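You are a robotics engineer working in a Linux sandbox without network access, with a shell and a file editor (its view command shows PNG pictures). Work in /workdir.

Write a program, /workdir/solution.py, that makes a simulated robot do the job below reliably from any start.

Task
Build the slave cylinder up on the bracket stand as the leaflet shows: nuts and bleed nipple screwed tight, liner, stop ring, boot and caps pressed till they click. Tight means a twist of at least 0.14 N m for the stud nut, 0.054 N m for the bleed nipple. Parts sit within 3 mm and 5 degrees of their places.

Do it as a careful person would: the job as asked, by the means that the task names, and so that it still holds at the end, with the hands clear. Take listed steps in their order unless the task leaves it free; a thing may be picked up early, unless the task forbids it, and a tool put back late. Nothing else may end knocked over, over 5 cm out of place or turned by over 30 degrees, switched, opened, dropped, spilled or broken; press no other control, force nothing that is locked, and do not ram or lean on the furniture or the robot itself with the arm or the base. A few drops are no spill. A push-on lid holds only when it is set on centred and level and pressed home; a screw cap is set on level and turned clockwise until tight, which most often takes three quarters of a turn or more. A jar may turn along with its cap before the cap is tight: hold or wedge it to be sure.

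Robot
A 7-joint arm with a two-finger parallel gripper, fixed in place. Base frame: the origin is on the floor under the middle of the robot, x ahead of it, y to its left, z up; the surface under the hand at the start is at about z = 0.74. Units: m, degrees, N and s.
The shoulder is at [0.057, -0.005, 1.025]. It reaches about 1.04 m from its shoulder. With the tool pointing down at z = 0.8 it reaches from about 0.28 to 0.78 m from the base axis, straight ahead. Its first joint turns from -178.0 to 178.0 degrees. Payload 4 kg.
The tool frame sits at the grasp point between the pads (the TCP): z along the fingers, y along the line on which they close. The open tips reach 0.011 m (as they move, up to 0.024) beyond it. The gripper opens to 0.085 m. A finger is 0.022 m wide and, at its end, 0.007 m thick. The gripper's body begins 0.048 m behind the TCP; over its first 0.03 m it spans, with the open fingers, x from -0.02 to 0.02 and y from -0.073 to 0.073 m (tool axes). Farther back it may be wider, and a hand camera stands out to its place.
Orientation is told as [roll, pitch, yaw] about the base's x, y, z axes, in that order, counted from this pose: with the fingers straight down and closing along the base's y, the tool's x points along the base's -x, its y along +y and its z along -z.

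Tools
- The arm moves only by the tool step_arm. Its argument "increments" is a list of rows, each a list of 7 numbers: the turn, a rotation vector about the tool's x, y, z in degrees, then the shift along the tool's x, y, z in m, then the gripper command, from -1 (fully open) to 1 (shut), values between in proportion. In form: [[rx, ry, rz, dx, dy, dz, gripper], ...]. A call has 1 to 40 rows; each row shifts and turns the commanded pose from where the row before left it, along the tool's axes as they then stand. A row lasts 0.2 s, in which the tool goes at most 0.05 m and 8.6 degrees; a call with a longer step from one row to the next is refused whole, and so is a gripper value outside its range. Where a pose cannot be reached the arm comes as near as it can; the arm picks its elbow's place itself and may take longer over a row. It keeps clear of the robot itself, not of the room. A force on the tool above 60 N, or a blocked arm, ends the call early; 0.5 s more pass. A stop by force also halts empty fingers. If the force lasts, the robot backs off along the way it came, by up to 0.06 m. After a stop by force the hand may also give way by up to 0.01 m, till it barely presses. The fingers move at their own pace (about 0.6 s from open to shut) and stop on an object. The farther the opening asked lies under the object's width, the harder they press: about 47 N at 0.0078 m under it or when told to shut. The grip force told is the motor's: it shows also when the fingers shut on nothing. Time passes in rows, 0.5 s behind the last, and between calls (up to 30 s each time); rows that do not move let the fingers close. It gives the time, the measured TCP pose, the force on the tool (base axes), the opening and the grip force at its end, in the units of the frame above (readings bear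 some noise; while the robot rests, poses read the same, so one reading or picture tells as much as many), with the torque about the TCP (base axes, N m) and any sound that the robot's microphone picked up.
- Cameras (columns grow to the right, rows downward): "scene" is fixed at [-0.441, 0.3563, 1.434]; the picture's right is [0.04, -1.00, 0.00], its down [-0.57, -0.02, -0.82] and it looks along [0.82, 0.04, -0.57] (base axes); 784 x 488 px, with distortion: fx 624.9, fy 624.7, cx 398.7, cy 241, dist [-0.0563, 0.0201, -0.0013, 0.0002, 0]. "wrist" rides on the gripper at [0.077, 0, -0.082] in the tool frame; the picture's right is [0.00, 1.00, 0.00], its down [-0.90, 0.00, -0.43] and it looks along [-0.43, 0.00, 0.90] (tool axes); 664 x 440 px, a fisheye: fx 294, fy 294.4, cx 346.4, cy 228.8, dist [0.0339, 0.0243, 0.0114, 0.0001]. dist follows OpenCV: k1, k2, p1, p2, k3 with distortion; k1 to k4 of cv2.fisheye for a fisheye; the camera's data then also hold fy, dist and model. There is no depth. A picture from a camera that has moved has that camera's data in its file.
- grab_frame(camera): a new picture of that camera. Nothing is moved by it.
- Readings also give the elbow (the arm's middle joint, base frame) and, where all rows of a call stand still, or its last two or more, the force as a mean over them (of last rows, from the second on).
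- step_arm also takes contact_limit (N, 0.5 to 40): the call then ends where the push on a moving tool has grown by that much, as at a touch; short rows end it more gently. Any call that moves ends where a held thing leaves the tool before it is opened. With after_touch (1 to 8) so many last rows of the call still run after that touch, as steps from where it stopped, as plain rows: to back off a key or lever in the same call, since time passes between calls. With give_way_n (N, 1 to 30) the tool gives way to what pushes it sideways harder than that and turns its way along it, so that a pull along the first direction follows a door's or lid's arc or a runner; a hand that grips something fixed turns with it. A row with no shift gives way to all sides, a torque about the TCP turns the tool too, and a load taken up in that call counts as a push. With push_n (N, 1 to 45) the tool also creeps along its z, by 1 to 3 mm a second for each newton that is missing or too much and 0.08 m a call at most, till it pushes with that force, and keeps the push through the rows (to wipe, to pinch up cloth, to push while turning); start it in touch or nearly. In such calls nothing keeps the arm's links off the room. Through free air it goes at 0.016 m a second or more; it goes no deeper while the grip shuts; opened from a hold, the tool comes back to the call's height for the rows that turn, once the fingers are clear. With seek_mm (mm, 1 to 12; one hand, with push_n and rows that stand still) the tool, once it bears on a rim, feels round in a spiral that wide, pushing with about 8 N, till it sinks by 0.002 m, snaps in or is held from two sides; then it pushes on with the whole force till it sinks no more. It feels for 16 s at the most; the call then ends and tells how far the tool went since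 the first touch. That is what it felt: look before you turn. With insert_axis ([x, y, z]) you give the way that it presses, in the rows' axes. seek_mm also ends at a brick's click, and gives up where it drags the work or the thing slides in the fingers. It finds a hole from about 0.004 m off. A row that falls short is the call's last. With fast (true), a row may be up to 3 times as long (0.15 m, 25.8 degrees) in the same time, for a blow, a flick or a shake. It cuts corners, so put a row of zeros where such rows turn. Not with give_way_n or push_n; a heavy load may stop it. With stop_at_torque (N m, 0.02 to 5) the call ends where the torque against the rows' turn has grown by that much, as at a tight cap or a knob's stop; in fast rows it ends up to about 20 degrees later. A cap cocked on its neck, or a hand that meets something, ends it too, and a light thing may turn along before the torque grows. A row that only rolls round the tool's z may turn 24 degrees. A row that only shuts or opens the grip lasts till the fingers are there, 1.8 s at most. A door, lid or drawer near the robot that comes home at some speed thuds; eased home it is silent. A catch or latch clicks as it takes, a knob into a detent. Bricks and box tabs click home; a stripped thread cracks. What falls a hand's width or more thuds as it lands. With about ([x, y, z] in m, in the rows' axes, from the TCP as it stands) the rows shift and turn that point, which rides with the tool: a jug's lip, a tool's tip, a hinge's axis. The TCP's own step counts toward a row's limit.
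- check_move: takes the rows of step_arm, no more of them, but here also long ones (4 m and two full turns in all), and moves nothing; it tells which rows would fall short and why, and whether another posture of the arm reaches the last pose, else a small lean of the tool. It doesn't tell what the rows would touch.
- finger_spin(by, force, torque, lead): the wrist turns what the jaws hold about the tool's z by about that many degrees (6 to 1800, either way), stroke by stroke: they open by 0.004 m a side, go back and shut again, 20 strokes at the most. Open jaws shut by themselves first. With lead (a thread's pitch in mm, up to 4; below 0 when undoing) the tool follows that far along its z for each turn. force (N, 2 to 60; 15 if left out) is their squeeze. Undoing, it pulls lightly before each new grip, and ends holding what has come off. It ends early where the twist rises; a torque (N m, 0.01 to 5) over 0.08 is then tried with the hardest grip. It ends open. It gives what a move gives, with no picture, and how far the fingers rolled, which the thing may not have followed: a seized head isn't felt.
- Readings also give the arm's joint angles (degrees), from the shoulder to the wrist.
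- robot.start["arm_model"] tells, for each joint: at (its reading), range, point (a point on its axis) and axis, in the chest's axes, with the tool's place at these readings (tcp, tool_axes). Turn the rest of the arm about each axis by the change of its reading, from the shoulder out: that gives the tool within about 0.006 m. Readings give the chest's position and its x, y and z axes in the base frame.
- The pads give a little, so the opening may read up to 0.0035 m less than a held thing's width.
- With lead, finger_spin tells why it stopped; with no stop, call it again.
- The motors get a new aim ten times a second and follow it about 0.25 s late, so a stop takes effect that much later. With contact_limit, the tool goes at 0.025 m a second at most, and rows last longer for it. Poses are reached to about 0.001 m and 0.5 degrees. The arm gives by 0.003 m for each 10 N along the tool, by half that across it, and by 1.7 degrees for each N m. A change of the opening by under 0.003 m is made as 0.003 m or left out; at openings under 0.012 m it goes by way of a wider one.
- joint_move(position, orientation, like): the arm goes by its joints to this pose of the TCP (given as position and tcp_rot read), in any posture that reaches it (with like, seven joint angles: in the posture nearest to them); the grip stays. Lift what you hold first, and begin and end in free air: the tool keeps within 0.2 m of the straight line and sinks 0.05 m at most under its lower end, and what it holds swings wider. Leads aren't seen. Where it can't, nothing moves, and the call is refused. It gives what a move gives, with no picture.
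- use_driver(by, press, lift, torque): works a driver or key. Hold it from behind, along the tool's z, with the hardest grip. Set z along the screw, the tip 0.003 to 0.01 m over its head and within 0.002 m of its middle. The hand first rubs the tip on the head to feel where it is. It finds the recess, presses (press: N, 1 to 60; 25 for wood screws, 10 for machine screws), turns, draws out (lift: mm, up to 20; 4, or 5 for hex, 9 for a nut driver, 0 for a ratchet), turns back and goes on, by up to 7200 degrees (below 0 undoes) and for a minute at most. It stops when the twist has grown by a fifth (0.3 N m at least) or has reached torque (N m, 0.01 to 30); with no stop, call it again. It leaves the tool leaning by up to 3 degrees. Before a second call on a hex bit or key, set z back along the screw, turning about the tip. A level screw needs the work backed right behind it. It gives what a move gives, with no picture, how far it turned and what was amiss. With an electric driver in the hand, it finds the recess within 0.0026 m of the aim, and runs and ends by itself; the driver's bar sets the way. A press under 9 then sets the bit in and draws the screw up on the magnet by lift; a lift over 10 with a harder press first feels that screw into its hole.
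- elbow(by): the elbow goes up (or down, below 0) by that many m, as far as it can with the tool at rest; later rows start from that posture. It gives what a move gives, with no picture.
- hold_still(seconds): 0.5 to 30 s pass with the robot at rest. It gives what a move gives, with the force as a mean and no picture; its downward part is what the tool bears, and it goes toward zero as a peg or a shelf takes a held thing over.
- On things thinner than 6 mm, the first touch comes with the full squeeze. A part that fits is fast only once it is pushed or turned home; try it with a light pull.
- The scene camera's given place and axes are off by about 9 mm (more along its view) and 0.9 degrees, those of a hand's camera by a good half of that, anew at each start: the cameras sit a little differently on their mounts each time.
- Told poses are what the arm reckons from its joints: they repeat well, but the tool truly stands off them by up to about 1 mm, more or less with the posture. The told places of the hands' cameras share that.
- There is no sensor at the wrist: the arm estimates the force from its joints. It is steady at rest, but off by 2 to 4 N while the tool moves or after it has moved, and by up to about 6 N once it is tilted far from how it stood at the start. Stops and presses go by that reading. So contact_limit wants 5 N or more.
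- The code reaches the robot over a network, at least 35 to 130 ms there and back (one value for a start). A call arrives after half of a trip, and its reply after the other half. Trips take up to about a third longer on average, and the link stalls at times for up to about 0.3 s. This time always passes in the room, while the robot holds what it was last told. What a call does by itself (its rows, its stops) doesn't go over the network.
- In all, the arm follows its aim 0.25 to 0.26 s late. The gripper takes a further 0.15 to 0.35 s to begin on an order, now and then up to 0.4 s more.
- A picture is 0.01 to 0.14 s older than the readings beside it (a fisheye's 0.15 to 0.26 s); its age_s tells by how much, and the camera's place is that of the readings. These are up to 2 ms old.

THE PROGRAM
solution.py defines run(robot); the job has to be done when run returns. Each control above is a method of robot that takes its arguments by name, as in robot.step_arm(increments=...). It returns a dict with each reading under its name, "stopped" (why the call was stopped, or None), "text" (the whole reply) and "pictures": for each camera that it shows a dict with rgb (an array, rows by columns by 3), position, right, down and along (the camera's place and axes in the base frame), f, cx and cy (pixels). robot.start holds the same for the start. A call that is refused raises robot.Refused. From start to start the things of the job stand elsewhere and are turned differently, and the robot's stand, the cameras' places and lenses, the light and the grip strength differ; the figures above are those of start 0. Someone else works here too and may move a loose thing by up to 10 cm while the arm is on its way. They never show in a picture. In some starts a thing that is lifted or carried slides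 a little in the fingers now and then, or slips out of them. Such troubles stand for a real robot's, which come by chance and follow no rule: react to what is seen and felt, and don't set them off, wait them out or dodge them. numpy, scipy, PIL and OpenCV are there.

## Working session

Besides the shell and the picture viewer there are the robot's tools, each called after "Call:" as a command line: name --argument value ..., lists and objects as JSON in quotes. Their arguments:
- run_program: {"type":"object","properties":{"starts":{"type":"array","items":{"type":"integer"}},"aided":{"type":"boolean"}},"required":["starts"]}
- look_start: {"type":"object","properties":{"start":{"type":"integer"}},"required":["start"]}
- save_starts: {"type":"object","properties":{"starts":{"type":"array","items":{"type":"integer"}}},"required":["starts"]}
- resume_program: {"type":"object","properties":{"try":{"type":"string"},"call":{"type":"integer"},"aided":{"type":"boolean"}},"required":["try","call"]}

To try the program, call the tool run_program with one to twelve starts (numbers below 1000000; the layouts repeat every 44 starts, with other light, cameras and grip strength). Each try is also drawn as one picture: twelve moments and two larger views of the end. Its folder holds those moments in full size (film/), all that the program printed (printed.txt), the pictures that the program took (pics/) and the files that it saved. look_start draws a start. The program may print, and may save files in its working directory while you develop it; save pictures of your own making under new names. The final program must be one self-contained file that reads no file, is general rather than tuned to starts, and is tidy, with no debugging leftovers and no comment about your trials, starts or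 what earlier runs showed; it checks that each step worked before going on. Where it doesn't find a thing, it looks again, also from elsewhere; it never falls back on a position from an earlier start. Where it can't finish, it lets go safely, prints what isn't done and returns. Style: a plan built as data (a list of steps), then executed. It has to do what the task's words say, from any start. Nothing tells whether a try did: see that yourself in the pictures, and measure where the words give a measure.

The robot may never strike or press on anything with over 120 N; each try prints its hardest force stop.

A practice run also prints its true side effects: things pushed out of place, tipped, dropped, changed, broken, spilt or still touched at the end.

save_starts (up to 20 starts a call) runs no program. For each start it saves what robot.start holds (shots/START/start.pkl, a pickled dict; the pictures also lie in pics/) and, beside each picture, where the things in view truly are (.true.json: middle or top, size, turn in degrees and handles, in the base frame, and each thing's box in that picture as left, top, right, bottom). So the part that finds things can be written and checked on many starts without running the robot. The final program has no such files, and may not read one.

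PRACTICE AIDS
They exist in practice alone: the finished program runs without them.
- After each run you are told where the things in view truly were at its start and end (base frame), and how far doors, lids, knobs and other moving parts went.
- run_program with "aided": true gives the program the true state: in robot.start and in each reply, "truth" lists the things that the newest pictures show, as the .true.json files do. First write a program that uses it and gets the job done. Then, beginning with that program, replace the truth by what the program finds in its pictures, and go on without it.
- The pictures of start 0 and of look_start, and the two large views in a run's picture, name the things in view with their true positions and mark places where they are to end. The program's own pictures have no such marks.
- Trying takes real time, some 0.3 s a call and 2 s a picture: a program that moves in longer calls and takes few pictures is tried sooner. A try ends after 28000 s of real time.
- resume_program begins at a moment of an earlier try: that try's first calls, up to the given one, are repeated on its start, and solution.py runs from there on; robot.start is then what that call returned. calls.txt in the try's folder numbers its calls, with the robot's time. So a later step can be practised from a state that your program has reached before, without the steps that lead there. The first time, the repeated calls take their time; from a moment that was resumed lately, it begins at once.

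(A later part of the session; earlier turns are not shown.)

```bash
cd /workdir && cmp solution.py dev/solution_062.py && echo same && diff -r /tmp/src_bak9 src; wc -l src/*.py
```

```text
same
diff -r /tmp/src_bak9/c_view.py src/c_view.py
2a3,5
> BURNT = math.log(250)
> 
> 
48c51,54
<         """Redness, blueness and brightness as logarithms, counted from the colour of the board."""
---
>         """Redness, blueness and brightness as logarithms, counted from the colour of the board.
> 
>         Where red or green is burnt out, it is made up from the other channels in the ratio that wood has.
>         """
49a56,57
>         green = np.where((green > BURNT) & (blue < BURNT - .05), np.maximum(green, blue + .36), green)
>         red = np.where(red > BURNT, np.maximum(red, green + np.minimum(.6 * (green - blue), .2)), red)
diff -r /tmp/src_bak9/k_work.py src/k_work.py
366c366
<         if part.kind is GASKET:  # the bracket under it has the same outline, so its colour has to show too
---
>         if part.kind is GASKET:  # the bracket under it has the same outline, so its green has to show too
368c368
<             if likeness(GASKET, tones)[shown].sum() <= .8 * shown.sum():
---
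>             if (tones[shown][:, 0] + self.wood[0] < -.06).sum() <= .8 * shown.sum():
   102 src/a_geom.py
   143 src/b_arm.py
   186 src/c_view.py
   101 src/d_board.py
    90 src/e_shape.py
   134 src/f_room.py
   171 src/g_find.py
   120 src/h_kinds.py
   283 src/i_cell.py
   161 src/j_grasp.py
   437 src/k_work.py
    76 src/l_plan.py
  2004 total
```

```bash
cd /workdir && cat src/i_cell.py
```

```text
# ---------------------------------------------------------------- getting about and looking

CAMERA = vec(78, 0, -82)
ARM_BASE = prism(Pose(), *SHOULDER[:2], 1080, 50)
SURVEY = ((-210, -60, 220, 180), (-210, -60, 220, 90), (60, -40, 170, 90),
          (300, -20, 220, 90), (400, -60, 220, 0), (300, -130, 220, -50))
SURVEY_AGAIN = ((-300, -110, 170, 130), (-130, -140, 170, 0), (-60, 20, 190, 180), (110, 20, 190, 0), (60, -170, 170, 180),
                (260, -150, 150, 180), (420, -150, 150, 90), (400, 20, 150, 90))
LOOKS = np.array([turn(heading(way) * tilt) @ axes(-Z, heading(side)) for side in range(0, 360, 15)
                  for tilt, ways in ((0, 1), (12, 8), (24, 12), (36, 12)) for way in range(0, 360, 360 // ways)])


@dataclass(eq=False)
class Part:
    """The part for a step, and what is known of it.

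    seen: where it was last. mistaken: where something else was taken for it. barred: directions in which the hand
    did not get to it. sure: it was plain how it lay when it was taken. laid: the pose in which the hand then laid it down.
    handled: the hand has had it, so it may have fallen.
    """
    step: 'Step'
    seen: Sighting = None
    mistaken: list = field(default_factory=list)
    fitted: bool = False
    barred: list = field(default_factory=list)
    sure: bool = False
    laid: Pose = None
    handled: bool = False

    @property
    def kind(self):
        return self.step.kind

    def prisms(self):
        pose, shape = self.seen.pose, self.kind.shape
        foot = pose * Pose(-Z * shape.height / 2)
        if self.kind.blocks and pose.z[2] > .9:
            return [prism(foot, *block) for block in self.kind.blocks]
        rise = abs(pose.z[2])
        run = math.sqrt(max(0, 1 - rise ** 2))
        frame = Pose(pose.t, axes(Z, pose.z + 1e-6 * X))
        top = shape.height / 2 * rise + shape.radius * run
        return [prism(frame, 0, 0, top, shape.radius * rise, shape.height / 2 * run, shape.radius * (1 - rise))]


class Cell:
    """The robot at the bench, with what it has seen of the bench."""

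    def __init__(self, robot, plan):
        self.arm = Arm(robot)
        self.mount, self.wood = Pose(), 0
        self.board = self.stand = self.leaflet = None
        self.held = self.grip = self.hold = self.load = self.origin = None
        self.parts = [Part(step) for step in plan]

    def supports(self):
        return board_prisms(self.board) + stand_prisms(self.stand)

    def prisms(self, *without):
        parts = [part for part in self.parts if part.seen and part not in without]
        return self.supports() + [self.leaflet, ARM_BASE] + [p for part in parts for p in part.prisms()]

    def mounted_edges(self, eye):
        """The edges of the stand, and of the barrel once it is on, that show from eye; all in the stand's frame."""
        points, tangents = stand_edges(eye)
        mounted = [part for part in self.parts if part.fitted]
        screens = stand_prisms(self.stand) + [p for part in mounted for p in part.prisms()]
        sight = self.stand(points[:, None] + unit(eye - points)[:, None] * np.arange(4, 130, 6)[:, None])
        shown = np.maximum(*distances(sight, screens)).min(0).reshape(len(points), -1).min(1) > -.3
        edges = [(points[shown], tangents[shown])]
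        for pose in (self.stand.inverse() * part.seen.pose for part in mounted if part.kind is BARREL):
            points, tangents = BARREL.shape.outline(pose.local(eye))
            shown = pose(points)[:, 2] > BRACKET_TOP
            edges.append((pose(points[shown]), tangents[shown] @ pose.R.T))
        return joined(edges)

    def look(self):
        view = View(self.arm.picture(), self.arm.pose, self.arm.gap, self.mount)
        view.board, view.wood = self.board, self.wood
        return view

    def holding(self):
        return self.arm.squeeze > 1.2 and 2 < self.arm.gap < self.grip.width + 2.5

    def go(self, *goals, **options):
        """Moves through the goals, and goes on where the robot takes a thing for lost that is not."""
        arm = self.arm
        for rest in (goals, *[goals[-1:]] * 3):
            if arm.move(*rest, **options):
                return
            if 'left the tool' not in arm.stopped or self.held and not self.holding():
                break
        raise Trouble(f'a move was stopped: {arm.stopped}')

    def travel(self, goal, opening=None):
        """Goes to a pose in free air, directly or else by way of a pose high over the bench."""
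        high = Pose(vec(*self.stand.t[:2], BOARD_LEVEL + 300), axes(-Z, -self.stand.t * (1, 1, 0)))
        if not (self.cross(goal, opening) or self.cross(high) and self.cross(goal, opening)):
            raise Trouble('there is no clear way')

    def cross(self, goal, opening=None):
        """Goes to a pose by the lowest way that clears everything. False if there is none."""
        arm, prisms, start = self.arm, self.prisms(), self.arm.aim
        gaps = np.linspace(arm.gap, arm.gap if opening is None else opening, 5)
        arrival = (goal,) if opening is None else (opening, goal)

        def clear(poses, gaps, margin):
            return all(clearance(pose, gap, prisms, self.load) > margin for pose in poses for gap in set(gaps))

        def straight(low, high, gap):
            count = math.ceil(max(norm(high.t - low.t) / 8, angle(high.x, low.x) / 4, angle(high.z, low.z) / 3, 1))
            margin = min(4, clearance(low, gap, prisms, self.load) - .5)
            return clear((between(low, high, (k + 1) / count) for k in range(count)), [gap], margin)

        if (norm(goal.t - start.t) < 70 and max(angle(goal.x, start.x), angle(goal.z, start.z)) < 20
                and clear([start], gaps, 3) and straight(start, goal, gaps[-1])):
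            self.go(*arrival, still=2)
            return True
        for height in BOARD_LEVEL + vec(0, 75, 110, 145, 180, 220, 270, 330):
            up, over = raised(start, height), raised(goal, height)
            if up is None or over is None:
                continue
            first, last = posture(up), posture(over)
            count = math.ceil((abs(last - first) / (2, 2, 3, 3, 5, 5, 10)).max()) + 2
            if (clear(map(tool_pose, np.linspace(first, last, count)), gaps[:1], 18) and clear([over], gaps, 6)
                    and straight(start, up, gaps[0]) and straight(goal, over, gaps[-1])):
                if norm(up.t - start.t) > 1:
                    self.go(up)
                if not arm.swing(over):
                    return False
                self.go(*arrival, still=2)
                return True
        return False

    def viewpoint(self, target, side=None, standoff=55., past=()):
        """A tool pose that shows the target from near, the camera toward side if that is given; None if it is hidden."""
        options, prisms, screens = [], self.prisms(), self.prisms(*past)
        tilts = np.degrees(np.arccos(np.minimum(1, -LOOKS[:, 2, 2])))
        toward = unit(LOOKS @ (CAMERA - Z * standoff))
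        costs = tilts / 25 + np.arccos(np.clip(LOOKS[:, :, 0] @ self.arm.aim.x, -1, 1)) / 3
        if side is not None:
            costs += 5 * np.arccos(np.clip(toward @ unit(side), -1, 1))
        for farther in (0, 20, 45, 80, 130, 200):
            options += [(cost + farther / 25, R, standoff + farther) for cost, R in zip(costs, LOOKS)]
        for _, R, distance in sorted(options, key=lambda option: option[0]):
            pose = Pose(target - R[:, 2] * distance, R)
            if (posture(pose) is not None and in_sight(pose(CAMERA), target, screens)
                    and clearance(pose, WIDE, prisms, self.load) > 12):
                return pose
        return None

    def look_down(self, frame, x, y, height, side):
        """A picture from high above a place of the frame, the camera toward side."""
        pose = raised(Pose(frame((x, y, height)), axes(-Z, frame.R @ heading(side))), 0)
        if pose is None:
            pose = raised(Pose(frame((x, y, height)), axes(-Z, frame.R @ heading(side / 2))), 0)
        if self.leaflet:
            self.travel(pose, WIDE if self.load is None else None)
        elif self.arm.swing(pose):
            self.go(WIDE, pose)
        else:
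            raise Trouble('there is no way to a view of the bench')
        return self.look()

    def survey(self):
        """Finds the stand, calibrates the camera on board and stand, and looks for all parts."""
        arm = self.arm
        stand, _ = locate_stand(View(arm.reply['pictures']['wrist'], arm.pose, arm.gap, self.mount))
        for attempt in range(6):
            side = min((0, 180), key=lambda b: angle(stand.R @ heading(b), arm.pose.x))
            view = self.look_down(stand, 30, -60, 280, side)
            expected, (stand, share) = stand, locate_stand(view)
            if share > .15 and norm(stand.t - expected.t) < 40:
                break
            if share < .1:
                stand = Pose((*heading(50 - 50 * (attempt % 3))[:2] * 550, BOARD_LEVEL), turn(Z * (-40 - 50 * (attempt % 3))))
        else:
            raise Trouble('the stand is not to be seen')
        views = [view] + [self.look_down(stand, *place) for place in SURVEY]
        self.mount, self.board, self.stand = calibrate(views, self.mount, None, stand)
        if min(match(views, board_edges, self.board), match(views, stand_edges, self.stand)) < .45:
            raise Trouble('board and stand do not fit their outlines')
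        self.wood = wood_colour(views, self.board)
        for view in views:
            view.board, view.wood = self.board, self.wood
        self.leaflet = locate_leaflet(views, self.board)
        for part in sorted(self.parts, key=lambda part: PLAINEST_FIRST.index(part.kind)):
            part.seen = self.search(part, views)

    def move_stand(self, stand):
        for part in self.parts:
            if part.fitted:
                part.seen.pose = stand * self.stand.inverse() * part.seen.pose
        self.stand = stand

    def find_stand(self):
        """Looks for the stand anew from high above."""
        for side in (0, 180, 90, -90):
            view = self.look_down(self.stand, 30, -60, 280, side)
            stand = sought(view, self.mounted_edges, locate_stand(view)[0], 15)
            if match([view], self.mounted_edges, stand) > .4:
                return self.move_stand(stand + Z * (self.board.t[2] - stand.t[2]))
        raise Trouble('the stand is not to be seen')

    def search(self, part, views):
        """The best sighting of the part in the views, at a place that no other part takes."""
        kind, supports, found = part.kind, self.supports(), []
        taken = [p for other in self.parts if other is not part and other.seen for p in other.prisms()] + [self.leaflet]

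        def free(place):
            return np.maximum(*distances(place, taken)).min() > -1 and all(norm((place - old)[:2]) > 15 for old in part.mistaken)

        def leads(patch):
            peaks = colour_peaks(kind, patch, views, self.board, supports, 6)
            if part.handled:
                low = colour_peaks(kind, patch, views, self.board, beneath(supports, BOARD_LEVEL), 6)
                peaks += [peak for peak in low if all(norm(peak[0] - other[0]) > 4 for other in peaks)]
            peaks = sorted((peak for peak in peaks if free(peak[0] - 3 * Z)), key=lambda peak: -peak[1])[:7]
            return [(10, *peak) for peak in peaks] + [(10 + kind.shape.height / 3, *peak) for peak in peaks[:1]]

        places, enough = leads(kind.patch), 2 * kind.plain + .05
        if kind is ROD and part.handled:  # it mostly drops back into its holder or topples
            back = [lead for lead in places if norm((lead[1] - self.origin.t)[:2]) < 15]
            places, enough = back + [(35, *lead[1:]) for lead in leads((0, 4, 6))[:3]] + places, enough if back else .45
        for reach, peak, colour in places:
            showing = sorted((view for view in views if view.sees(peak)), key=lambda view: norm(view.pose.t - peak))
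            showing = [view for view in showing if not part.handled or in_sight(view.pose.t, peak, supports + taken)] or showing
            seen = showing and examine(kind, showing[:3], peak, reach, supports, None, part.handled)
            if seen and seen.quality > kind.plain - .1 and (not part.handled or free(seen.pose.t)):
                found.append((seen.quality + 2 * colour, seen))
                if seen.quality > enough:
                    break
        return max(found, key=lambda pair: pair[0], default=(0, None))[1]

    def find(self, part):
        """Looks for a part: around its last place, then all over the bench from two sets of viewpoints."""
        rounds = [SURVEY, SURVEY_AGAIN]
        if part.seen:
            x, y, _ = self.board.local(part.seen.pose.t)
            rounds.insert(0, [(x, min(y, 0), 150, side) for side in (0, 90, 180)])
        part.seen = None
        for places in rounds:
            views = [self.look_down(self.board, *place) for place in places]
            part.seen = self.search(part, views)
            if part.seen:
                return
        part.mistaken = []
        raise Lost(f'the {part.kind.name} is not to be seen')

    def inspect(self, part):
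        """Looks at a part from near, and from more sides till it is plain how it rests. False if it is not there."""
        kind, views = part.kind, []
        along = unit(part.seen.pose.z * (1, 1, 0) + 1e-3 * self.arm.aim.x)
        first = None if part.seen.attitude == 'standing' else along + Z
        for side in (first, Z - along, np.cross(along, Z) + Z / 2, np.cross(Z, along) + Z / 2):
            top = part.seen.pose.t + Z * max(0, kind.shape.height / 2 - 15)
            pose = self.viewpoint(top, side, 45, past=[part])
            if pose is None:
                return False
            self.travel(pose, WIDE)
            views.append(self.look())
            seen = examine(kind, views, part.seen.pose.t, 6, self.supports(), part.laid, part.handled)
            if seen.quality >= kind.plain:
                part.seen = seen
                if seen.lead > 10 and (len(views) > 1 or seen.attitude == 'standing' and not on_bracket(seen.pose.t)):
                    break
            elif len(views) > 1 and seen.quality < kind.plain - .15:
                break
        return seen.quality >= kind.plain

    def locate(self, part):
        """Makes sure where a part is and how it rests."""
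        for searched in range(5):
            if part.seen and part.seen.attitude != 'fallen':
                if self.inspect(part):
                    return
                if searched:
                    part.mistaken.append(part.seen.pose.t)
            part.laid = None
            self.find(part)
        raise Lost(f'the {part.kind.name} is not to be made out')
```

```bash
cd /workdir && cat src/f_room.py src/h_kinds.py
```

```text
# ---------------------------------------------------------------- room for the hand

def prism(frame, x, y, top, radius=0., half_x=0., half_y=0., slope=0.):
    """An upright obstacle with a rounded box for its plan; with slope, its top rises from the table along y."""
    return (*frame((x, y, top)), *unit(frame.x[:2]), radius, half_x, half_y, slope)


def slab(frame, x0, x1, y0, y1, top):
    return prism(frame, (x0 + x1) / 2, (y0 + y1) / 2, top, 0, (x1 - x0) / 2, (y1 - y0) / 2)


def distances(points, prisms):
    """How far each point lies beside and above each prism."""
    x, y, top, cos, sin, radius, half_x, half_y, slope = np.asarray(prisms, np.float32).T[:, :, None]
    px, py, pz = np.asarray(points, np.float32).reshape(-1, 3).T
    along, across = (px - x) * cos + (py - y) * sin, (py - y) * cos - (px - x) * sin
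    a, b = abs(along) - half_x, abs(across) - half_y
    beside = np.hypot(np.maximum(a, 0), np.maximum(b, 0)) + np.minimum(np.maximum(a, b), 0) - radius
    above = pz - top
    if slope.any():
        on_slope = (pz - BOARD_LEVEL + BOARD_THICKNESS - slope * (across + half_y)) / np.hypot(1, slope)
        above = np.where(slope > 0, np.maximum(above, on_slope), above)
    return beside, above


def in_sight(eye, target, prisms):
    """Whether no prism stands between the eye and a small thing at the target."""
    return np.maximum(*distances(target + unit(eye - target) * np.arange(14, 140, 7)[:, None], prisms)).min() > 0


@functools.lru_cache(60)
def hand_balls(gap):
    """Points on the hand's faces, and the margin that each needs for the spaces between them."""
    points, margins = [], []
    for number, block in enumerate(hand_blocks(gap)):
        spacing, margin = (3.5, 0) if number in (0, 1, 4, 5) else (7, 1) if number < 9 else (14, 6)
        cube = block.reshape(2, 2, 2, 3)
        counts = [math.ceil(norm(np.diff(cube, axis=k)).max() / spacing) + 1 for k in range(3)]
        shares = np.stack(np.meshgrid(*(np.linspace(0, 1, n) for n in counts)), -1).reshape(-1, 3)
        shares = shares[((shares == 0) | (shares == 1)).any(1)]
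        points.append(np.einsum('na,nb,nc,abcd->nd', *(np.c_[1 - s, s] for s in shares.T), cube))
        margins.append(np.full(len(shares), margin))
    return np.vstack(points), np.concatenate(margins)


def nearness(tool, gap, prisms, load, reach):
    """For the hand's points and the prisms within reach of them: how far each point is beside and above each prism.

    load is what the hand holds, as points in the tool frame.
    """
    points, margins = hand_balls(round(gap))
    if load is not None:
        points, margins = np.vstack([points, load]), np.r_[margins, np.ones(len(load))]
    points, prisms = tool(points), np.asarray(prisms)
    for low, high in ((-np.inf, 20), (20, 125), (125, np.inf)):
        near = points[:, 2] - margins < BOARD_LEVEL + high + reach
        if near.any():
            middle = points[near].mean(0)
            around = distances(middle, prisms)[0][:, 0] < norm(points[near] - middle).max() + margins.max() + reach
            group = prisms[around & (prisms[:, 2] > BOARD_LEVEL + low) & (prisms[:, 2] <= BOARD_LEVEL + high)]
            if len(group):
                yield np.array(distances(points[near], group)) - margins[near]


def clearance(tool, gap, prisms, load=None, enough=25.):
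    """The least distance of the hand from the prisms."""
    return min([enough] + [pair.max(0).min() for pair in nearness(tool, gap, prisms, load, enough)])


def lift_needed(tool, gap, prisms, load=None, margin=.9):
    """How far the hand has to go up to clear the prisms by this margin."""
    near = nearness(tool, gap, prisms, load, margin)
    return max([0] + [((margin - above) * (beside < margin)).max() for beside, above in near])


def between(start, end, share):
    spin = Rotation.from_matrix(end.R @ start.R.T).as_rotvec(degrees=True)
    return start.nudged(share * np.r_[end.t - start.t, spin])


def raised(pose, height):
    """The pose lifted to at least this height, and drawn toward or away from the shoulder to stay in reach."""
    lifted = pose + Z * max(0, height - pose.t[2])
    outward = unit((pose.t - WRIST_TO_TCP * pose.z - SHOULDER) * (1, 1, 0))
    for shift in (0, -15, 15, -30, 30, -50, 50, -75, 75, -110, 110):
        if posture(lifted + outward * shift) is not None:
            return lifted + outward * shift
    return None


def board_prisms(board):
    """The bench, the wall beside it, the board and the holders on it, and the spanner."""
    return [slab(board, -900, 900, -900, 900, -BOARD_THICKNESS), slab(board, 660, 900, -900, 900, 900),
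            slab(board, *BOARD, 0),
            *(prism(board, x, 35, 7.7, 0, 4.5, 29) for x in (-333, -277)), prism(board, -305, 35, 7.7, 0, 28, 10),
            *(prism(board, x, y, 7.7, 6) for x in (-315, -265) for y in (-65, -120)),
            prism(board, -185, -80, 25, 24), prism(board, -240, -180, 25, 18), prism(board, -240, -180, 121, 10, 35),
            prism(board, 219, -110, 10, 11), prism(board, 219, 43, 12, 7.5), prism(board, 355, 45, 16, 12.5)]


def stand_prisms(stand):
    """The stand with its bracket, bolt heads and studs."""
    rounds = ((*BIG_BORE[:2], 51), (28, -3, 57), (62, -6, 52), (86, -8, 44), (106, -2, 31), (124, -3, 21.5))
    return [slab(stand, *STAND_BASE, STAND_BASE_TOP), *(prism(stand, x, y, BRACKET_TOP, radius) for x, y, radius in rounds),
            prism(stand, -77, 20, 74, 14), prism(stand, -2, 50, 74, 14),
            *(prism(stand, SMALL_BORE[0] + x, SMALL_BORE[1], STUD_TOP, 4) for x in STUDS)]


def locate_leaflet(views, board):
    """The prism of the leaflet, which leans back from a foot line behind the board."""
    box, pixel = (-560, 620, 90, 300), 3
    table, white, shown = board(grid(box, pixel) - Z * BOARD_THICKNESS), 0, 0
    for view in views:
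        colours, seen = plan_view(view, view.tones, table)
        white, shown = white + seen * ((colours[..., 1] > .15) & (colours[..., 1] + colours[..., 2] > .1)), shown + seen
    sheet = cv2.morphologyEx((white > .6 * shown).astype(np.uint8), cv2.MORPH_CLOSE, np.ones((5, 9)))
    count, labels, stats, _ = cv2.connectedComponentsWithStats(sheet)
    if count < 2:
        return slab(board, -560, 620, 300, 500, 240)
    sheet = labels == 1 + stats[1:, cv2.CC_STAT_AREA].argmax()
    columns = np.flatnonzero(sheet.any(0))
    front = np.c_[columns, sheet.argmax(0)[columns]] * pixel + box[::2]
    best = None
    for yaw in np.arange(-30, 30.1, .5):
        along, across = (front @ turn(Z * yaw)[:2, :2]).T
        foot = np.percentile(across, 5)
        on_line = abs(across - foot) < 4
        if best is None or on_line.sum() > best[0]:
            best = on_line.sum(), yaw, foot, along[across < foot + 25]
    _, yaw, foot, along = best
    middle, half_width = (along.min() + along.max()) / 2, np.ptp(along) / 2
    return prism(board * Pose(R=turn(Z * yaw)), middle, foot + 97, 240, 0, half_width + 12, 100, 1.5)


# ---------------------------------------------------------------- the parts

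ALL_ROUND, SLOPES, FLATS = range(0, 360, 10), (24, 36, 48, 60), range(0, 360, 60)
GENTLE, FIRM = 3., 9.


@dataclass(frozen=True)
class Grip:
    """A part is gripped between two heights above its foot, across its width, the jaws sent squeeze under that.

    spins: the turns about its axis, from closing along its y, at which the jaws may close.
    skew: how far the closing line is turned toward its axis; at 90 the jaws close on its two ends.
    play: how far the pads' middle may be beside the part's. bite: the least share of the zone that the pads must cover.
    """
    zone: tuple
    width: float
    squeeze: float = FIRM
    spins: tuple = ALL_ROUND
    skew: float = 0.
    play: float = 8.
    bite: float = .24


@dataclass(eq=False)
class Kind:
    """What a part looks like, how it may rest and how it is gripped.

    tone: its redness and blueness and its least and most brightness, against the board.
    patch: the inner and outer radius and the height of what shows that colour.
    ends: its two ends differ. mouth: the radius of a deep hollow in one end, and which end (1 top, -1 foot).
    rolls: it may lie on its side. leans: tilts at which it may lean on the board's edge.
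    rocks: a tilt at which it rests on its own rim. spins: the turns about its axis that look different.
    plain: the least quality of a sighting. keyed: it fits one way round only. blocks: its prisms as it stands upright.
    """
    name: str
    shape: Shape
    grip: Grip
    tone: tuple
    patch: tuple
    ends: bool = False
    mouth: tuple = ()
    rolls: bool = False
    leans: tuple = ()
    rocks: tuple = ()
    spins: tuple = (0,)
    plain: float = .2
    keyed: bool = False
    blocks: tuple = ()

    @property
    def skew_grips(self):
        """Further grips for the part on its side: squarely by its ends and, unless it is flat, askew."""
        length, hull, grips = self.shape.height, self.shape.hull, []
        for skew in (90, 75, 105, 60, 120, 45, 135) if length > self.grip.width - 2 else (90,):
            beside, across = (hull @ turn(X * (skew - 90)))[:, 1:].T
            play = 8 if skew == 90 else 10 - abs(beside[[across.argmin(), across.argmax()]]).max()
            span = np.ptp(across)
            squeeze = max(0, span - length) + GENTLE
            grips.append(Grip((length / 2 - 3, length / 2 + 3), span, squeeze, skew=skew, play=max(0, play)))
        return grips


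def tube(height, inner, outer):
    return Shape(height, [(inner, 0), (outer, 0), (outer, height), (inner, height)])


STEEL, RUBBER = (-.16, .23, -.45, 2), (-.15, .26, -3, -.3)
BOSS = vec(0, -33, 70.4)

GASKET = Kind('gasket', Shape(1.6, lines=joined([flange(1.6), circle(Z * 1.6, 19.7, 50)])),
              Grip((0, 1.6), 50.5, 2.5, (-15, -8, 0, 8, 15, 165, 172, 180, 188, 195)),
              (-.53, .09, -.5, 2), (19, 26, 9), spins=range(0, 360, 3), keyed=True,
              blocks=((0, 0, 1.6, 25.3), (2, 0, 1.6, 13, 38)))
LINER = Kind('liner', tube(16, 35.6, 40), Grip((6, 16), 79.6), STEEL, (35, 40, 15), leans=(9, 14, 19))
BARREL = Kind('barrel',
              Shape(82.4, [(0, 0), (18.2, 0), (18.2, 82.4), (15.1, 82.4), (15.1, 74.4), (12.8, 74.4), (12.8, 6), (0, 6)],
                    joined([flange(59.2), circle(BOSS, 8.5, 22), circle(BOSS, 5, 14),
                            *(line(vec(x, 28, 65), vec(x, 48, 65), 10) for x in (-4, 4))]), core=(25, 52, 59)),
              Grip((68, 82), 37, FIRM, (70, 80, 90, 100, 110, 250, 260, 270, 280, 290)),
              (-.17, .12, -.6, 2), (12, 26, 66), spins=range(0, 360, 3), plain=.03, keyed=True,
              blocks=((0, 0, 82.4, 18.2), (0, 0, 59.2, 25), (2, 0, 59.2, 14, 38),
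                      (0, -27, 70.4, 8.5, 0, 6), (0, 33, 71, 7, 0, 10)))
WASHER = Kind('washer', tube(2.5, 4.5, 9.5), Grip((0, 2.5), 19), (-.13, -.08, -.3, 2), (0, 9, 9))
NUT = Kind('nut', Shape(6.4, lines=joined([hexagon(13, 0, 6.4), circle(Z * 6.4, 4, 14)]), core=(6.5, 0, 6.4)),
           Grip((0, 6.4), 13, FIRM, FLATS),
           (-.12, .2, -.7, 2), (0, 7, 12), rolls=True, spins=range(0, 60, 10), plain=.05)
SPRING = Kind('spring', Shape(34, lines=helix(10.8, (.8, 2.4, 9.7, 17, 24.3, 31.6, 33.2)), wire=.7),
              Grip((14, 34), 23.5, GENTLE),
              (-.09, .14, -1.2, 2), (0, 13, 17), rolls=True, spins=FLATS, plain=.0)
SEAL = Kind('cup seal', Shape(10, [(0, 4), (9.8, 4), (10.5, 0), (12.1, 0), (12, 4.7), (11.6, 10), (0, 10)]),
            Grip((1, 10), 24, 4.5),
            RUBBER, (0, 12, 8), ends=True, rolls=True, leans=SLOPES, plain=.08)
PISTON = Kind('piston', Shape(26, [(0, 0), (11.9, 0), (12.4, .6), (12.4, 7), (10.8, 7), (10.8, 15.1), (12.4, 15.1),
                                   (12.4, 26), (6.9, 26), (4.5, 20), (4.5, 14), (0, 14)]),
              Grip((15, 26), 24.6),
              STEEL, (0, 12, 22), ends=True, mouth=(6.9, 1), rolls=True, leans=SLOPES, plain=.1)
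RING = Kind('stop ring', tube(8, 7.7, 14.7), Grip((0, 8), 29.2), (.03, -.52, -1.2, 2), (0, 14, 8), rolls=True, leans=SLOPES)
NIPPLE = Kind('bleed nipple',
              Shape(28, [(0, 0), (3, 0), (4.5, 2), (4.5, 9.4), (0, 9.4), (0, 18.8), (2.4, 18.8), (2.4, 22.4), (3.3, 24),
                         (3.3, 26.2), (1.8, 28), (0, 28)], hexagon(12.1, 9.4, 18.8), core=(6, 9.4, 18.8)),
              Grip((10, 18.5), 13, FIRM, range(0, 360, 30), bite=.5),
              (-.1, -.2, -.9, 2), (0, 8, 8), ends=True, rolls=True, leans=(62, 76), spins=(0, 30), plain=.0,
              blocks=((0, 0, 18.8, 6.5), (0, 0, 28, 3.3)))
CAP = Kind('red cap', Shape(12, [(0, 9), (4.1, 9), (4.1, 0), (6.2, 0), (6.2, 9.9), (4.6, 12), (0, 12)]),
           Grip((1, 10), 12.5, GENTLE),
           (.85, .18, -2.5, 2), (0, 7, 8), ends=True, mouth=(4.1, -1), rolls=True, leans=SLOPES, rocks=(135,))
ROD = Kind('rod', Shape(74, [(0, 0), (3.9, 0), (3.9, 74), (0, 74)]), Grip((54, 74), 8),
           (-.13, .17, -.45, 2), (0, 4, 73), rolls=True, plain=.0)
BOOT = Kind('boot', Shape(36, [(18.5, 0), (21.9, 0), (21.9, 10.1), (21.1, 13.4), (19.5, 16.4), (17, 22.2), (13.4, 29),
                               (7.9, 32.2), (7.9, 36), (4.1, 36), (4.1, 30), (18.5, 10)]),
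            Grip((1, 10), 43.8, 6),
            RUBBER, (0, 21, 14), ends=True, leans=(14, 24, 34), rocks=(116,))
TIP = Kind('blue tip', Shape(16, [(0, 10), (4.1, 10), (4.1, 0), (7.4, 0), (7.8, 11.8), (6.6, 15), (0, 16)]),
           Grip((2, 12), 15.5),
           (-.66, .72, -1.5, 2), (0, 8, 10), ends=True, mouth=(4.1, -1), rolls=True, leans=SLOPES, rocks=(134, 170), plain=.3)

CRISP = (LINER, WASHER, NUT, PISTON, RING, ROD)
PLAINEST_FIRST = (GASKET, LINER, BARREL, BOOT, RING, CAP, TIP, PISTON, SEAL, WASHER, SPRING, ROD, NIPPLE, NUT)
```

```bash
cd /workdir && cat src/g_find.py src/c_view.py
```

```text
# ---------------------------------------------------------------- finding the parts

@dataclass
class Sighting:
    """A part's pose as fitted to pictures: score sums the evidence, quality is its mean, lead is over other attitudes."""
    pose: Pose
    attitude: str
    score: float = 0.
    quality: float = 0.
    lead: float = 0.


FREEDOM = {'standing': moves(0, 1, 5), 'lying': lambda pose: np.vstack([moves(0, 1, 5)(pose), [0, 0, 0, *pose.z]]),
           'leaning': moves(0, 1, 2, 3, 4, 5)}


def rate(shape, views, pose, shifts=np.zeros((1, 3))):
    """The evidence of the views for the shape at this pose after each shift, and the edge points in sight."""
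    score = count = 0
    for view in views:
        points, tangents = shape.outline(pose.local(view.pose.t))
        evidence, seen = view.support(pose(points), tangents @ pose.R.T, shifts)
        score, count = score + evidence, count + seen
    return score, count


def broad(supports):
    """The supports without the small holders."""
    return [p for p in supports if p[5] + min(p[6:8]) > 30]


def beneath(supports, height):
    """The supports without those that stand far above this height: a part may lie under them."""
    return [p for p in supports if p[2] < height + 30]


def likeness(kind, tones):
    """How like a part's colour these tones are, from 0 to 1."""
    redness, blueness, darkest, brightest = kind.tone
    off = norm((tones[..., :2] - (redness, blueness)) * (1, .45)) / math.hypot(redness, .45 * blueness)
    return np.exp(-3 * off ** 2) * (tones[..., 2] > darkest) * (tones[..., 2] < brightest)


def colour_peaks(kind, patch, views, board, supports, count):
    """The places where the views show most of a patch of the part's colour and size: (place, how much)."""
    box, pixel = (-480, 560, -280, 190), 2.5
    places, like, weight = board(grid(box, pixel)), 0, .3
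    beside, above = distances(places, broad(supports))
    inner, outer, height = patch
    places[..., 2] += height - np.where(beside < 0, above, np.inf).min(0).reshape(places.shape[:2])
    for view in views:
        tones, shown = plan_view(view, view.tones, places)
        shown = shown * np.minimum(1, (300 / norm(places - view.pose.t)) ** 4)
        like, weight = like + shown * likeness(kind, tones), weight + shown
    radius = norm(grid((-outer - 10, outer + 11, -outer - 10, outer + 11), pixel))
    spot, rest = (radius >= inner) & (radius <= outer), (radius < inner - 4) | ((radius > outer + 4) & (radius < outer + 10))
    response = cv2.filter2D(like / weight, -1, spot / spot.sum() - rest / rest.sum())
    peaks = []
    for _ in range(count):
        peak = places[np.unravel_index(response.argmax(), response.shape)]
        if response.max() > .05:
            peaks.append((peak, response.max()))
        response[norm(places - peak) < 10 + outer / 2] = 0
    return peaks


def attitudes(kind, place, reach, supports):
    """The ways in which a part may rest within reach of this place: (attitude, pose)."""
    shape = kind.shape
    beside, above = (column[:, 0] for column in distances(place * (1, 1, 0), supports if shape.height < 30 else broad(supports)))
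    floor = max(-above[beside < -shape.radius - 8])
    levels = {round(level, 1) for level in -above[beside < reach] if floor - .1 < level < BOARD_LEVEL + BRACKET_TOP + 1}
    ends = (0, 180) if kind.ends else (0,)
    ways = [('standing', level, tilt, 0) for level in levels for tilt in ends]
    if kind.rolls:
        ways += [('lying', level, 90, way) for level in levels for way in range(0, 180 * len(ends), 15)]
    ways += [('leaning', level, tilt, way) for level in levels for tilt in kind.rocks for way in range(0, 360, 30)]
    if ((beside < shape.radius + 8) & (-above > floor + 1)).any():
        ways += [('leaning', floor, tilt - end, way) for tilt in kind.leans for end in ends for way in range(0, 360, 24)]
    for attitude, level, tilt, way in ways:
        for spin in kind.spins if attitude == 'standing' or shape.wire else (90,):
            R = turn(Z * way) @ turn(Y * tilt) @ turn(Z * spin)
            yield attitude, Pose((*place[:2], level - (shape.hull @ R[2]).min()), R)


def on_bracket(place):
    return -15 < place[2] - BOARD_LEVEL - BRACKET_TOP < 25


def tumbled(kind, views, place, shifts):
    """The likeliest sightings of a part that may lie at any tilt and height, as it does when it has fallen on the bracket."""
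    shape = kind.shape
    step = 15 if kind.keyed else np.clip(250 / max(shape.radius, shape.height / 2), 7, 22)
    turns = [turn(heading(way) * tilt) @ turn(Z * spin)
             for tilt in np.arange(0, 46 if kind.keyed else 181 if kind.ends else 91, step) for spin in kind.spins[::2]
             for way in np.linspace(0, 360, 2 + int(360 / step * math.sin(math.radians(tilt))))[1:]]
    turns.sort(key=lambda R: -sum(rate(shape, [view], Pose(place, R), shifts)[0].max() for view in views[:2 - kind.keyed]))
    shifts = (shifts + Z * np.arange(-12, 12.1, 1.2)[:, None, None]).reshape(-1, 3)
    for R in turns[:24]:
        scores, _ = rate(shape, views, Pose(place, R), shifts)
        yield Sighting(Pose(place + shifts[scores.argmax()], R), 'leaning', scores.max())


def rests(shape, pose, supports):
    """Whether a shape at this pose has a support under its middle and does not lie in the board or the stand."""
    hull = pose(shape.hull)
    beside, above = distances((*pose.t[:2], hull[:, 2].min()), supports)
    return ((beside < 4) & (abs(above) < 4)).any() and np.maximum(*distances(hull, broad(supports))).min() > -4


def right_way_round(kind, views, pose):
    """The evidence of the views that the part's hollow end is where this pose has it: that end shows darker than its rim."""
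    score = 0
    for view, end in itertools.product(views, (-1, 1) if kind.mouth else ()):
        radius, hollow_end = kind.mouth
        rings = [circle(Z * end * kind.shape.height / 2, radius * share, 16)[0] for share in (.25, .5, .7, 1.25)]
        if end * unit(view.pose.t - pose.t) @ pose.z > .3 and view.sees(pose(vec(*rings))).mean() > .95:
            light = np.log(view.sample(view.project(pose(vec(*rings)))).clip(0).sum(2) + 20)
            score += 20 * end * hollow_end * np.clip(np.median(light[3]) - np.percentile(light[:3], 20) - .3, -.1, .5)
    return score


def coloured(kind, views, pose):
    """How much of a slender part's colour the views show along its axis, from 0 to 1."""
    axis = pose(Z * kind.shape.height * np.linspace(-.4, .4, 12)[:, None])
    shown = [tones[seen] for tones, seen in (plan_view(view, view.tones, axis[None]) for view in views)]
    return likeness(kind, np.vstack(shown)).sum() / max(1, sum(map(len, shown)))


def refine(shape, views, attitude, pose):
    """Fits a pose to the views; with several views the fit allows for a little error in their height."""
    pose, rise = fit_pose(views, shape.outline, pose, FREEDOM[attitude], (3, 2, 2)), 0
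    if len(views) > 1 and attitude != 'leaning':
        rise = np.clip(fit_pose(views, shape.outline, pose, moves(0, 1, 2), (3, 2)).t[2] - pose.t[2], -1, 1)
        pose = fit_pose(views, shape.outline, pose + Z * rise, FREEDOM[attitude], (2, 2))
    score, count = rate(shape, views, pose)
    return Sighting(pose + -Z * max(0, rise - .3), attitude, score[0], score[0] / max(count, 25))


def examine(kind, views, place, reach, supports, expected=None, fallen=False):
    """The best of all ways in which the part may rest within reach of this place; one like the expected pose is favoured."""
    pixel = min(norm(view.pose.t - place) for view in views) / 200
    shifts, trials = grid((-reach, reach + .1, -reach, reach + .1), pixel).reshape(-1, 3), []
    supports = beneath(supports, place[2]) if fallen else supports
    for attitude, pose in attitudes(kind, place, reach, supports):
        scores, _ = rate(kind.shape, views, pose, shifts)
        trials.append(Sighting(pose + shifts[scores.argmax()], attitude, scores.max()))
    trials = [trial for trial in trials if rests(kind.shape, trial.pose, supports)]
    if fallen and len(views) > 1 and on_bracket(place):
        trials += tumbled(kind, views, place, shifts)
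    trials.sort(key=lambda trial: -trial.score)
    if not trials:
        return Sighting(Pose(place), 'standing', quality=-1)

    def alike(first, second):
        apart = angle(first.x, second.x) if kind.keyed else angle(first.z, second.z)
        return (apart if kind.ends or kind.keyed else min(apart, 180 - apart)) < 35

    others = [trial for trial in trials if not alike(trial.pose, trials[0].pose)]
    fits = [refine(kind.shape, views, trial.attitude, trial.pose) for trial in trials[:5] + others[:3]]
    for fit in fits:
        fit.score -= (3 + .08 * abs(fit.score)) * (fit.attitude == 'leaning')
        fit.score += right_way_round(kind, views, fit.pose) + 10 * bool(expected and alike(fit.pose, expected))
    best = max(fits, key=lambda fit: fit.score)
    best.quality -= .1 * (fallen and on_bracket(best.pose.t))
    if fallen and (kind is NIPPLE or kind is ROD and best.attitude != 'standing'):
        best.quality += np.interp(coloured(kind, views, best.pose), (.06, .16, .4), (-.8, 0, .12))
    best.lead = best.score - max([fit.score for fit in fits if not alike(fit.pose, best.pose)], default=-99)
    return best


# ---------------------------------------------------------------- pictures

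BURNT = math.log(250)


class View:
    """A picture of the hand's fisheye camera; mount corrects the camera's told place."""

    def __init__(self, picture, tool, gap, mount):
        self.rgb = np.asarray(picture['rgb'], np.float32)
        self.focal, self.centre = vec(picture['f'], picture['fy']), vec(picture['cx'], picture['cy']) - .5
        self.bend = np.r_[picture['dist'][::-1], 1]
        u, _, vt = np.linalg.svd(vec(picture['right'], picture['down'], picture['along']).T)
        self.told = Pose(vec(*picture['position']) * 1000, u @ vt)
        self.tool, self.gap = tool, gap
        self.board, self.wood = None, 0
        self.remount(mount)

    def remount(self, mount):
        self.pose = self.told * mount
        hand = np.zeros(self.rgb.shape[:2], np.uint8)
        for block in hand_blocks(self.gap)[:-2]:
            cv2.fillConvexPoly(hand, cv2.convexHull(self.project(self.tool(block)).round().astype(np.int32)), 1)
        rows, columns = np.indices(hand.shape)
        hand[np.hypot(columns - self.centre[0], rows - self.centre[1]) > 1.15 * self.focal[0]] = 1
        hand[[0, -1]] = hand[:, [0, -1]] = 1
        self.free = cv2.dilate(hand, np.ones((5, 5))) == 0

    def project(self, points, pose=None):
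        seen = (pose or self.pose).local(points)
        radius = np.hypot(seen[..., 0], seen[..., 1]) + 1e-9
        off_axis = np.minimum(np.arctan2(radius, seen[..., 2]), 1.7)
        scale = off_axis * np.polyval(self.bend, off_axis ** 2) / radius
        return seen[..., :2] * scale[..., None] * self.focal + self.centre

    def shows(self, pixels):
        index = np.clip(pixels.round(), 0, vec(*self.free.shape[::-1]) - 1).astype(int)
        return self.free[index[..., 1], index[..., 0]]

    def sees(self, points):
        """Which of these places are in the picture and hidden neither by the hand nor by the board."""
        seen = self.shows(self.project(points))
        if self.board:
            local, eye = self.board.local(points), self.board.local(self.pose.t)
            x, y, _ = np.moveaxis(local + (eye - local) * (local[..., 2:] / (local[..., 2:] - eye[2])), -1, 0)
            seen &= (local[..., 2] > -1) | (x < BOARD[0]) | (x > BOARD[1]) | (y < BOARD[2]) | (y > BOARD[3])
        return seen

    @property
    def tones(self):
        """Redness, blueness and brightness as logarithms, counted from the colour of the board.

        Where red or green is burnt out, it is made up from the other channels in the ratio that wood has.
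        """
        red, green, blue = np.log(cv2.GaussianBlur(self.rgb, (0, 0), .8) + 3).transpose(2, 0, 1)
        green = np.where((green > BURNT) & (blue < BURNT - .05), np.maximum(green, blue + .36), green)
        red = np.where(red > BURNT, np.maximum(red, green + np.minimum(.6 * (green - blue), .2)), red)
        return np.dstack([red - green, blue - green, green]) - np.float32(self.wood)

    def evidence(self):
        """For eight directions, how strongly each pixel speaks for or against an edge there, in hundredths."""
        smooth = cv2.GaussianBlur(np.sqrt(self.rgb + 12), (0, 0), .7)
        gx, gy = cv2.Sobel(smooth, -1, 1, 0), cv2.Sobel(smooth, -1, 0, 1)
        xx, yy, xy = (cv2.GaussianBlur((a * b).sum(2), (0, 0), .6) for a, b in ((gx, gx), (gy, gy), (gx, gy)))
        across, strength = np.arctan2(2 * xy, xx - yy) / 2, np.sqrt(np.hypot(xx - yy, 2 * xy))
        pixels, step = np.dstack(np.indices(xx.shape)[::-1]), np.dstack([np.cos(across), np.sin(across)])
        crest = strength >= np.maximum(self.sample(pixels + step, strength), self.sample(pixels - step, strength))
        value = crest * np.clip(np.log(strength / np.median(strength[self.free]) / 1.4 + 1e-6), 0, 1.7)
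        maps = (value * (abs(wrap(np.degrees(across) - 22.5 * k, 180)) < 22) for k in range(8))
        cross = cv2.getStructuringElement(cv2.MORPH_CROSS, (3, 3))
        return np.array([np.maximum(100 * m, 85 * cv2.dilate(m, cross)) - 50 for m in maps], np.int8)

    def support(self, points, tangents, shifts=np.zeros((1, 3))):
        """The summed evidence for these edges after each of the shifts, and the number of edge points in sight.

        Points that crowd in the picture share one vote.
        """
        seen = self.sees(points)
        if not seen.any():
            return np.zeros(len(shifts)), 0
        points, tangents = points[seen], tangents[seen]
        pixels, middle = self.project(points), points.mean(0)
        along = self.project(points + .1 * tangents) - pixels
        direction = np.round(np.arctan2(along[:, 0], -along[:, 1]) * 8 / np.pi).astype(int) % 8
        moved = (pixels + (self.project(middle + shifts) - self.project(middle))[:, None]).round().astype(int)
        _, height, width = self.evidence.shape
        values = self.evidence.take((direction * height + moved[..., 1]) * width + moved[..., 0], mode='clip')
        spacing = max(1.5, 1.8 * self.focal[0] / norm(middle - self.pose.t))
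        votes = 1 / np.maximum(0, 1 - cdist(pixels, pixels) / spacing).sum(1)
        return values @ votes / 100, votes.sum()

    def sample(self, pixels, image=None):
        """The picture's values at a two-dimensional array of pixel places."""
        image = self.rgb if image is None else image
        return cv2.remap(image, pixels.astype(np.float32), None, cv2.INTER_CUBIC, borderMode=cv2.BORDER_REPLICATE)

    def across(self, points, tangents, reach):
        """Colour profiles across model edges, in half pixels out to reach on both sides."""
        pixels = self.project(points)
        along = unit(self.project(points + .1 * tangents) - pixels)
        normals = along[:, ::-1] * (1, -1)
        line = pixels[:, None] + normals[:, None] * np.arange(-reach, reach + .1, .5)[:, None]
        return pixels, normals, sum(self.sample(line + k * along[:, None]) for k in (-1, 0, 1)) / 3

    def edges(self, points, tangents, reach):
        """Finds the picture's edges near model edge points: which were found, where, and their normals."""
        pixels, normals, profiles = self.across(points, tangents, reach + 1)
        slope = norm(profiles[:, 2:] - profiles[:, :-2])
        offsets = np.arange(-reach - .5, reach + .6, .5)
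        best = (slope * np.exp(-.5 * (offsets / reach) ** 2))[:, 1:-1].argmax(1) + 1
        before, peak, after = (slope[np.arange(len(best)), best + k] for k in (-1, 0, 1))
        offset = offsets[best] + .25 * (before - after) / np.minimum(before - 2 * peak + after, -1e-6)
        found = (peak >= before) & (peak >= after) & (peak > 4) & self.sees(points)
        return found, (pixels + normals * offset[:, None])[found], normals[found]


def circle(centre, radius, count=40):
    """Points and tangents of a level circle."""
    a = np.arange(count) * 2 * np.pi / count
    return centre + radius * np.c_[np.cos(a), np.sin(a), 0 * a], np.c_[-np.sin(a), np.cos(a), 0 * a]


def line(start, end, count):
    share = (np.arange(count)[:, None] + .5) / count
    return start + share * (end - start), np.tile(unit(end - start), (count, 1))


def joined(edges):
    return tuple(np.vstack(column) for column in zip(*edges))


def slab_edges(x0, x1, y0, y1, top, foot, eye, count):
    """The outline of a flat box: the foot of the sides that face the eye, the top of the others."""
    corners = vec((x0, y0, 0), (x1, y0, 0), (x1, y1, 0), (x0, y1, 0))
    facing = (eye[1] < y0, eye[0] > x1, eye[1] > y1, eye[0] < x0)
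    return [line(corners[k] + Z * level, corners[(k + 1) % 4] + Z * level, count // (1 + k % 2))
            for k, level in enumerate(np.where(facing, foot, top))]


def solve(residuals, size, scale, spread):
    """One robust Gauss-Newton step; spread is how far each unknown may be expected to move."""
    base = residuals(np.zeros(size))
    slopes = np.array([(residuals(.01 * e) - base) / .01 for e in np.eye(size)]).T
    step = np.zeros(size)
    for _ in range(10):
        weights = 1 / (1 + ((base + slopes @ step) / scale) ** 2)
        step = -np.linalg.solve(slopes.T @ (slopes * weights[:, None]) + np.diag(1 / spread ** 2),
                                slopes.T @ (weights * base))
    return step


def fit_pose(views, outline, pose, freedom, reaches=(4, 2, 2)):
    """Moves a pose along the rows of freedom(pose) till outline(eye), in its frame, lies on the pictures' edges."""
    for reach in reaches:
        ways, matches = freedom(pose), []
        for view in views:
            points, tangents = outline(pose.local(view.pose.t))
            found, pixels, normals = view.edges(pose(points), tangents @ pose.R.T, reach)
            matches.append((view, points[found], pixels, normals))

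        def residuals(step):
            moved = pose.nudged(step @ ways)
            return np.concatenate([((v.project(moved(p)) - px) * n).sum(1) for v, p, px, n in matches])

        pose = pose.nudged(solve(residuals, len(ways), reach / 5, np.full(len(ways), 3.)) @ ways)
    return pose


def match(views, outline, pose):
    """The share of the outline in view that has an edge of the pictures within a pixel."""
    hits = total = 0
    for view in views:
        points, tangents = outline(pose.local(view.pose.t))
        pixels = view.project(pose(points))
        found, edge, _ = view.edges(pose(points), tangents @ pose.R.T, 3)
        hits += (norm(edge - pixels[found]) < .9).sum()
        total += view.shows(pixels).sum()
    return hits / max(total, 15)


def moves(*which):
    """A freedom of so many of: shifts along x, y, z (0, 1, 2) and turns about them (3, 4, 5)."""
    return lambda pose: np.eye(6)[list(which)]
```

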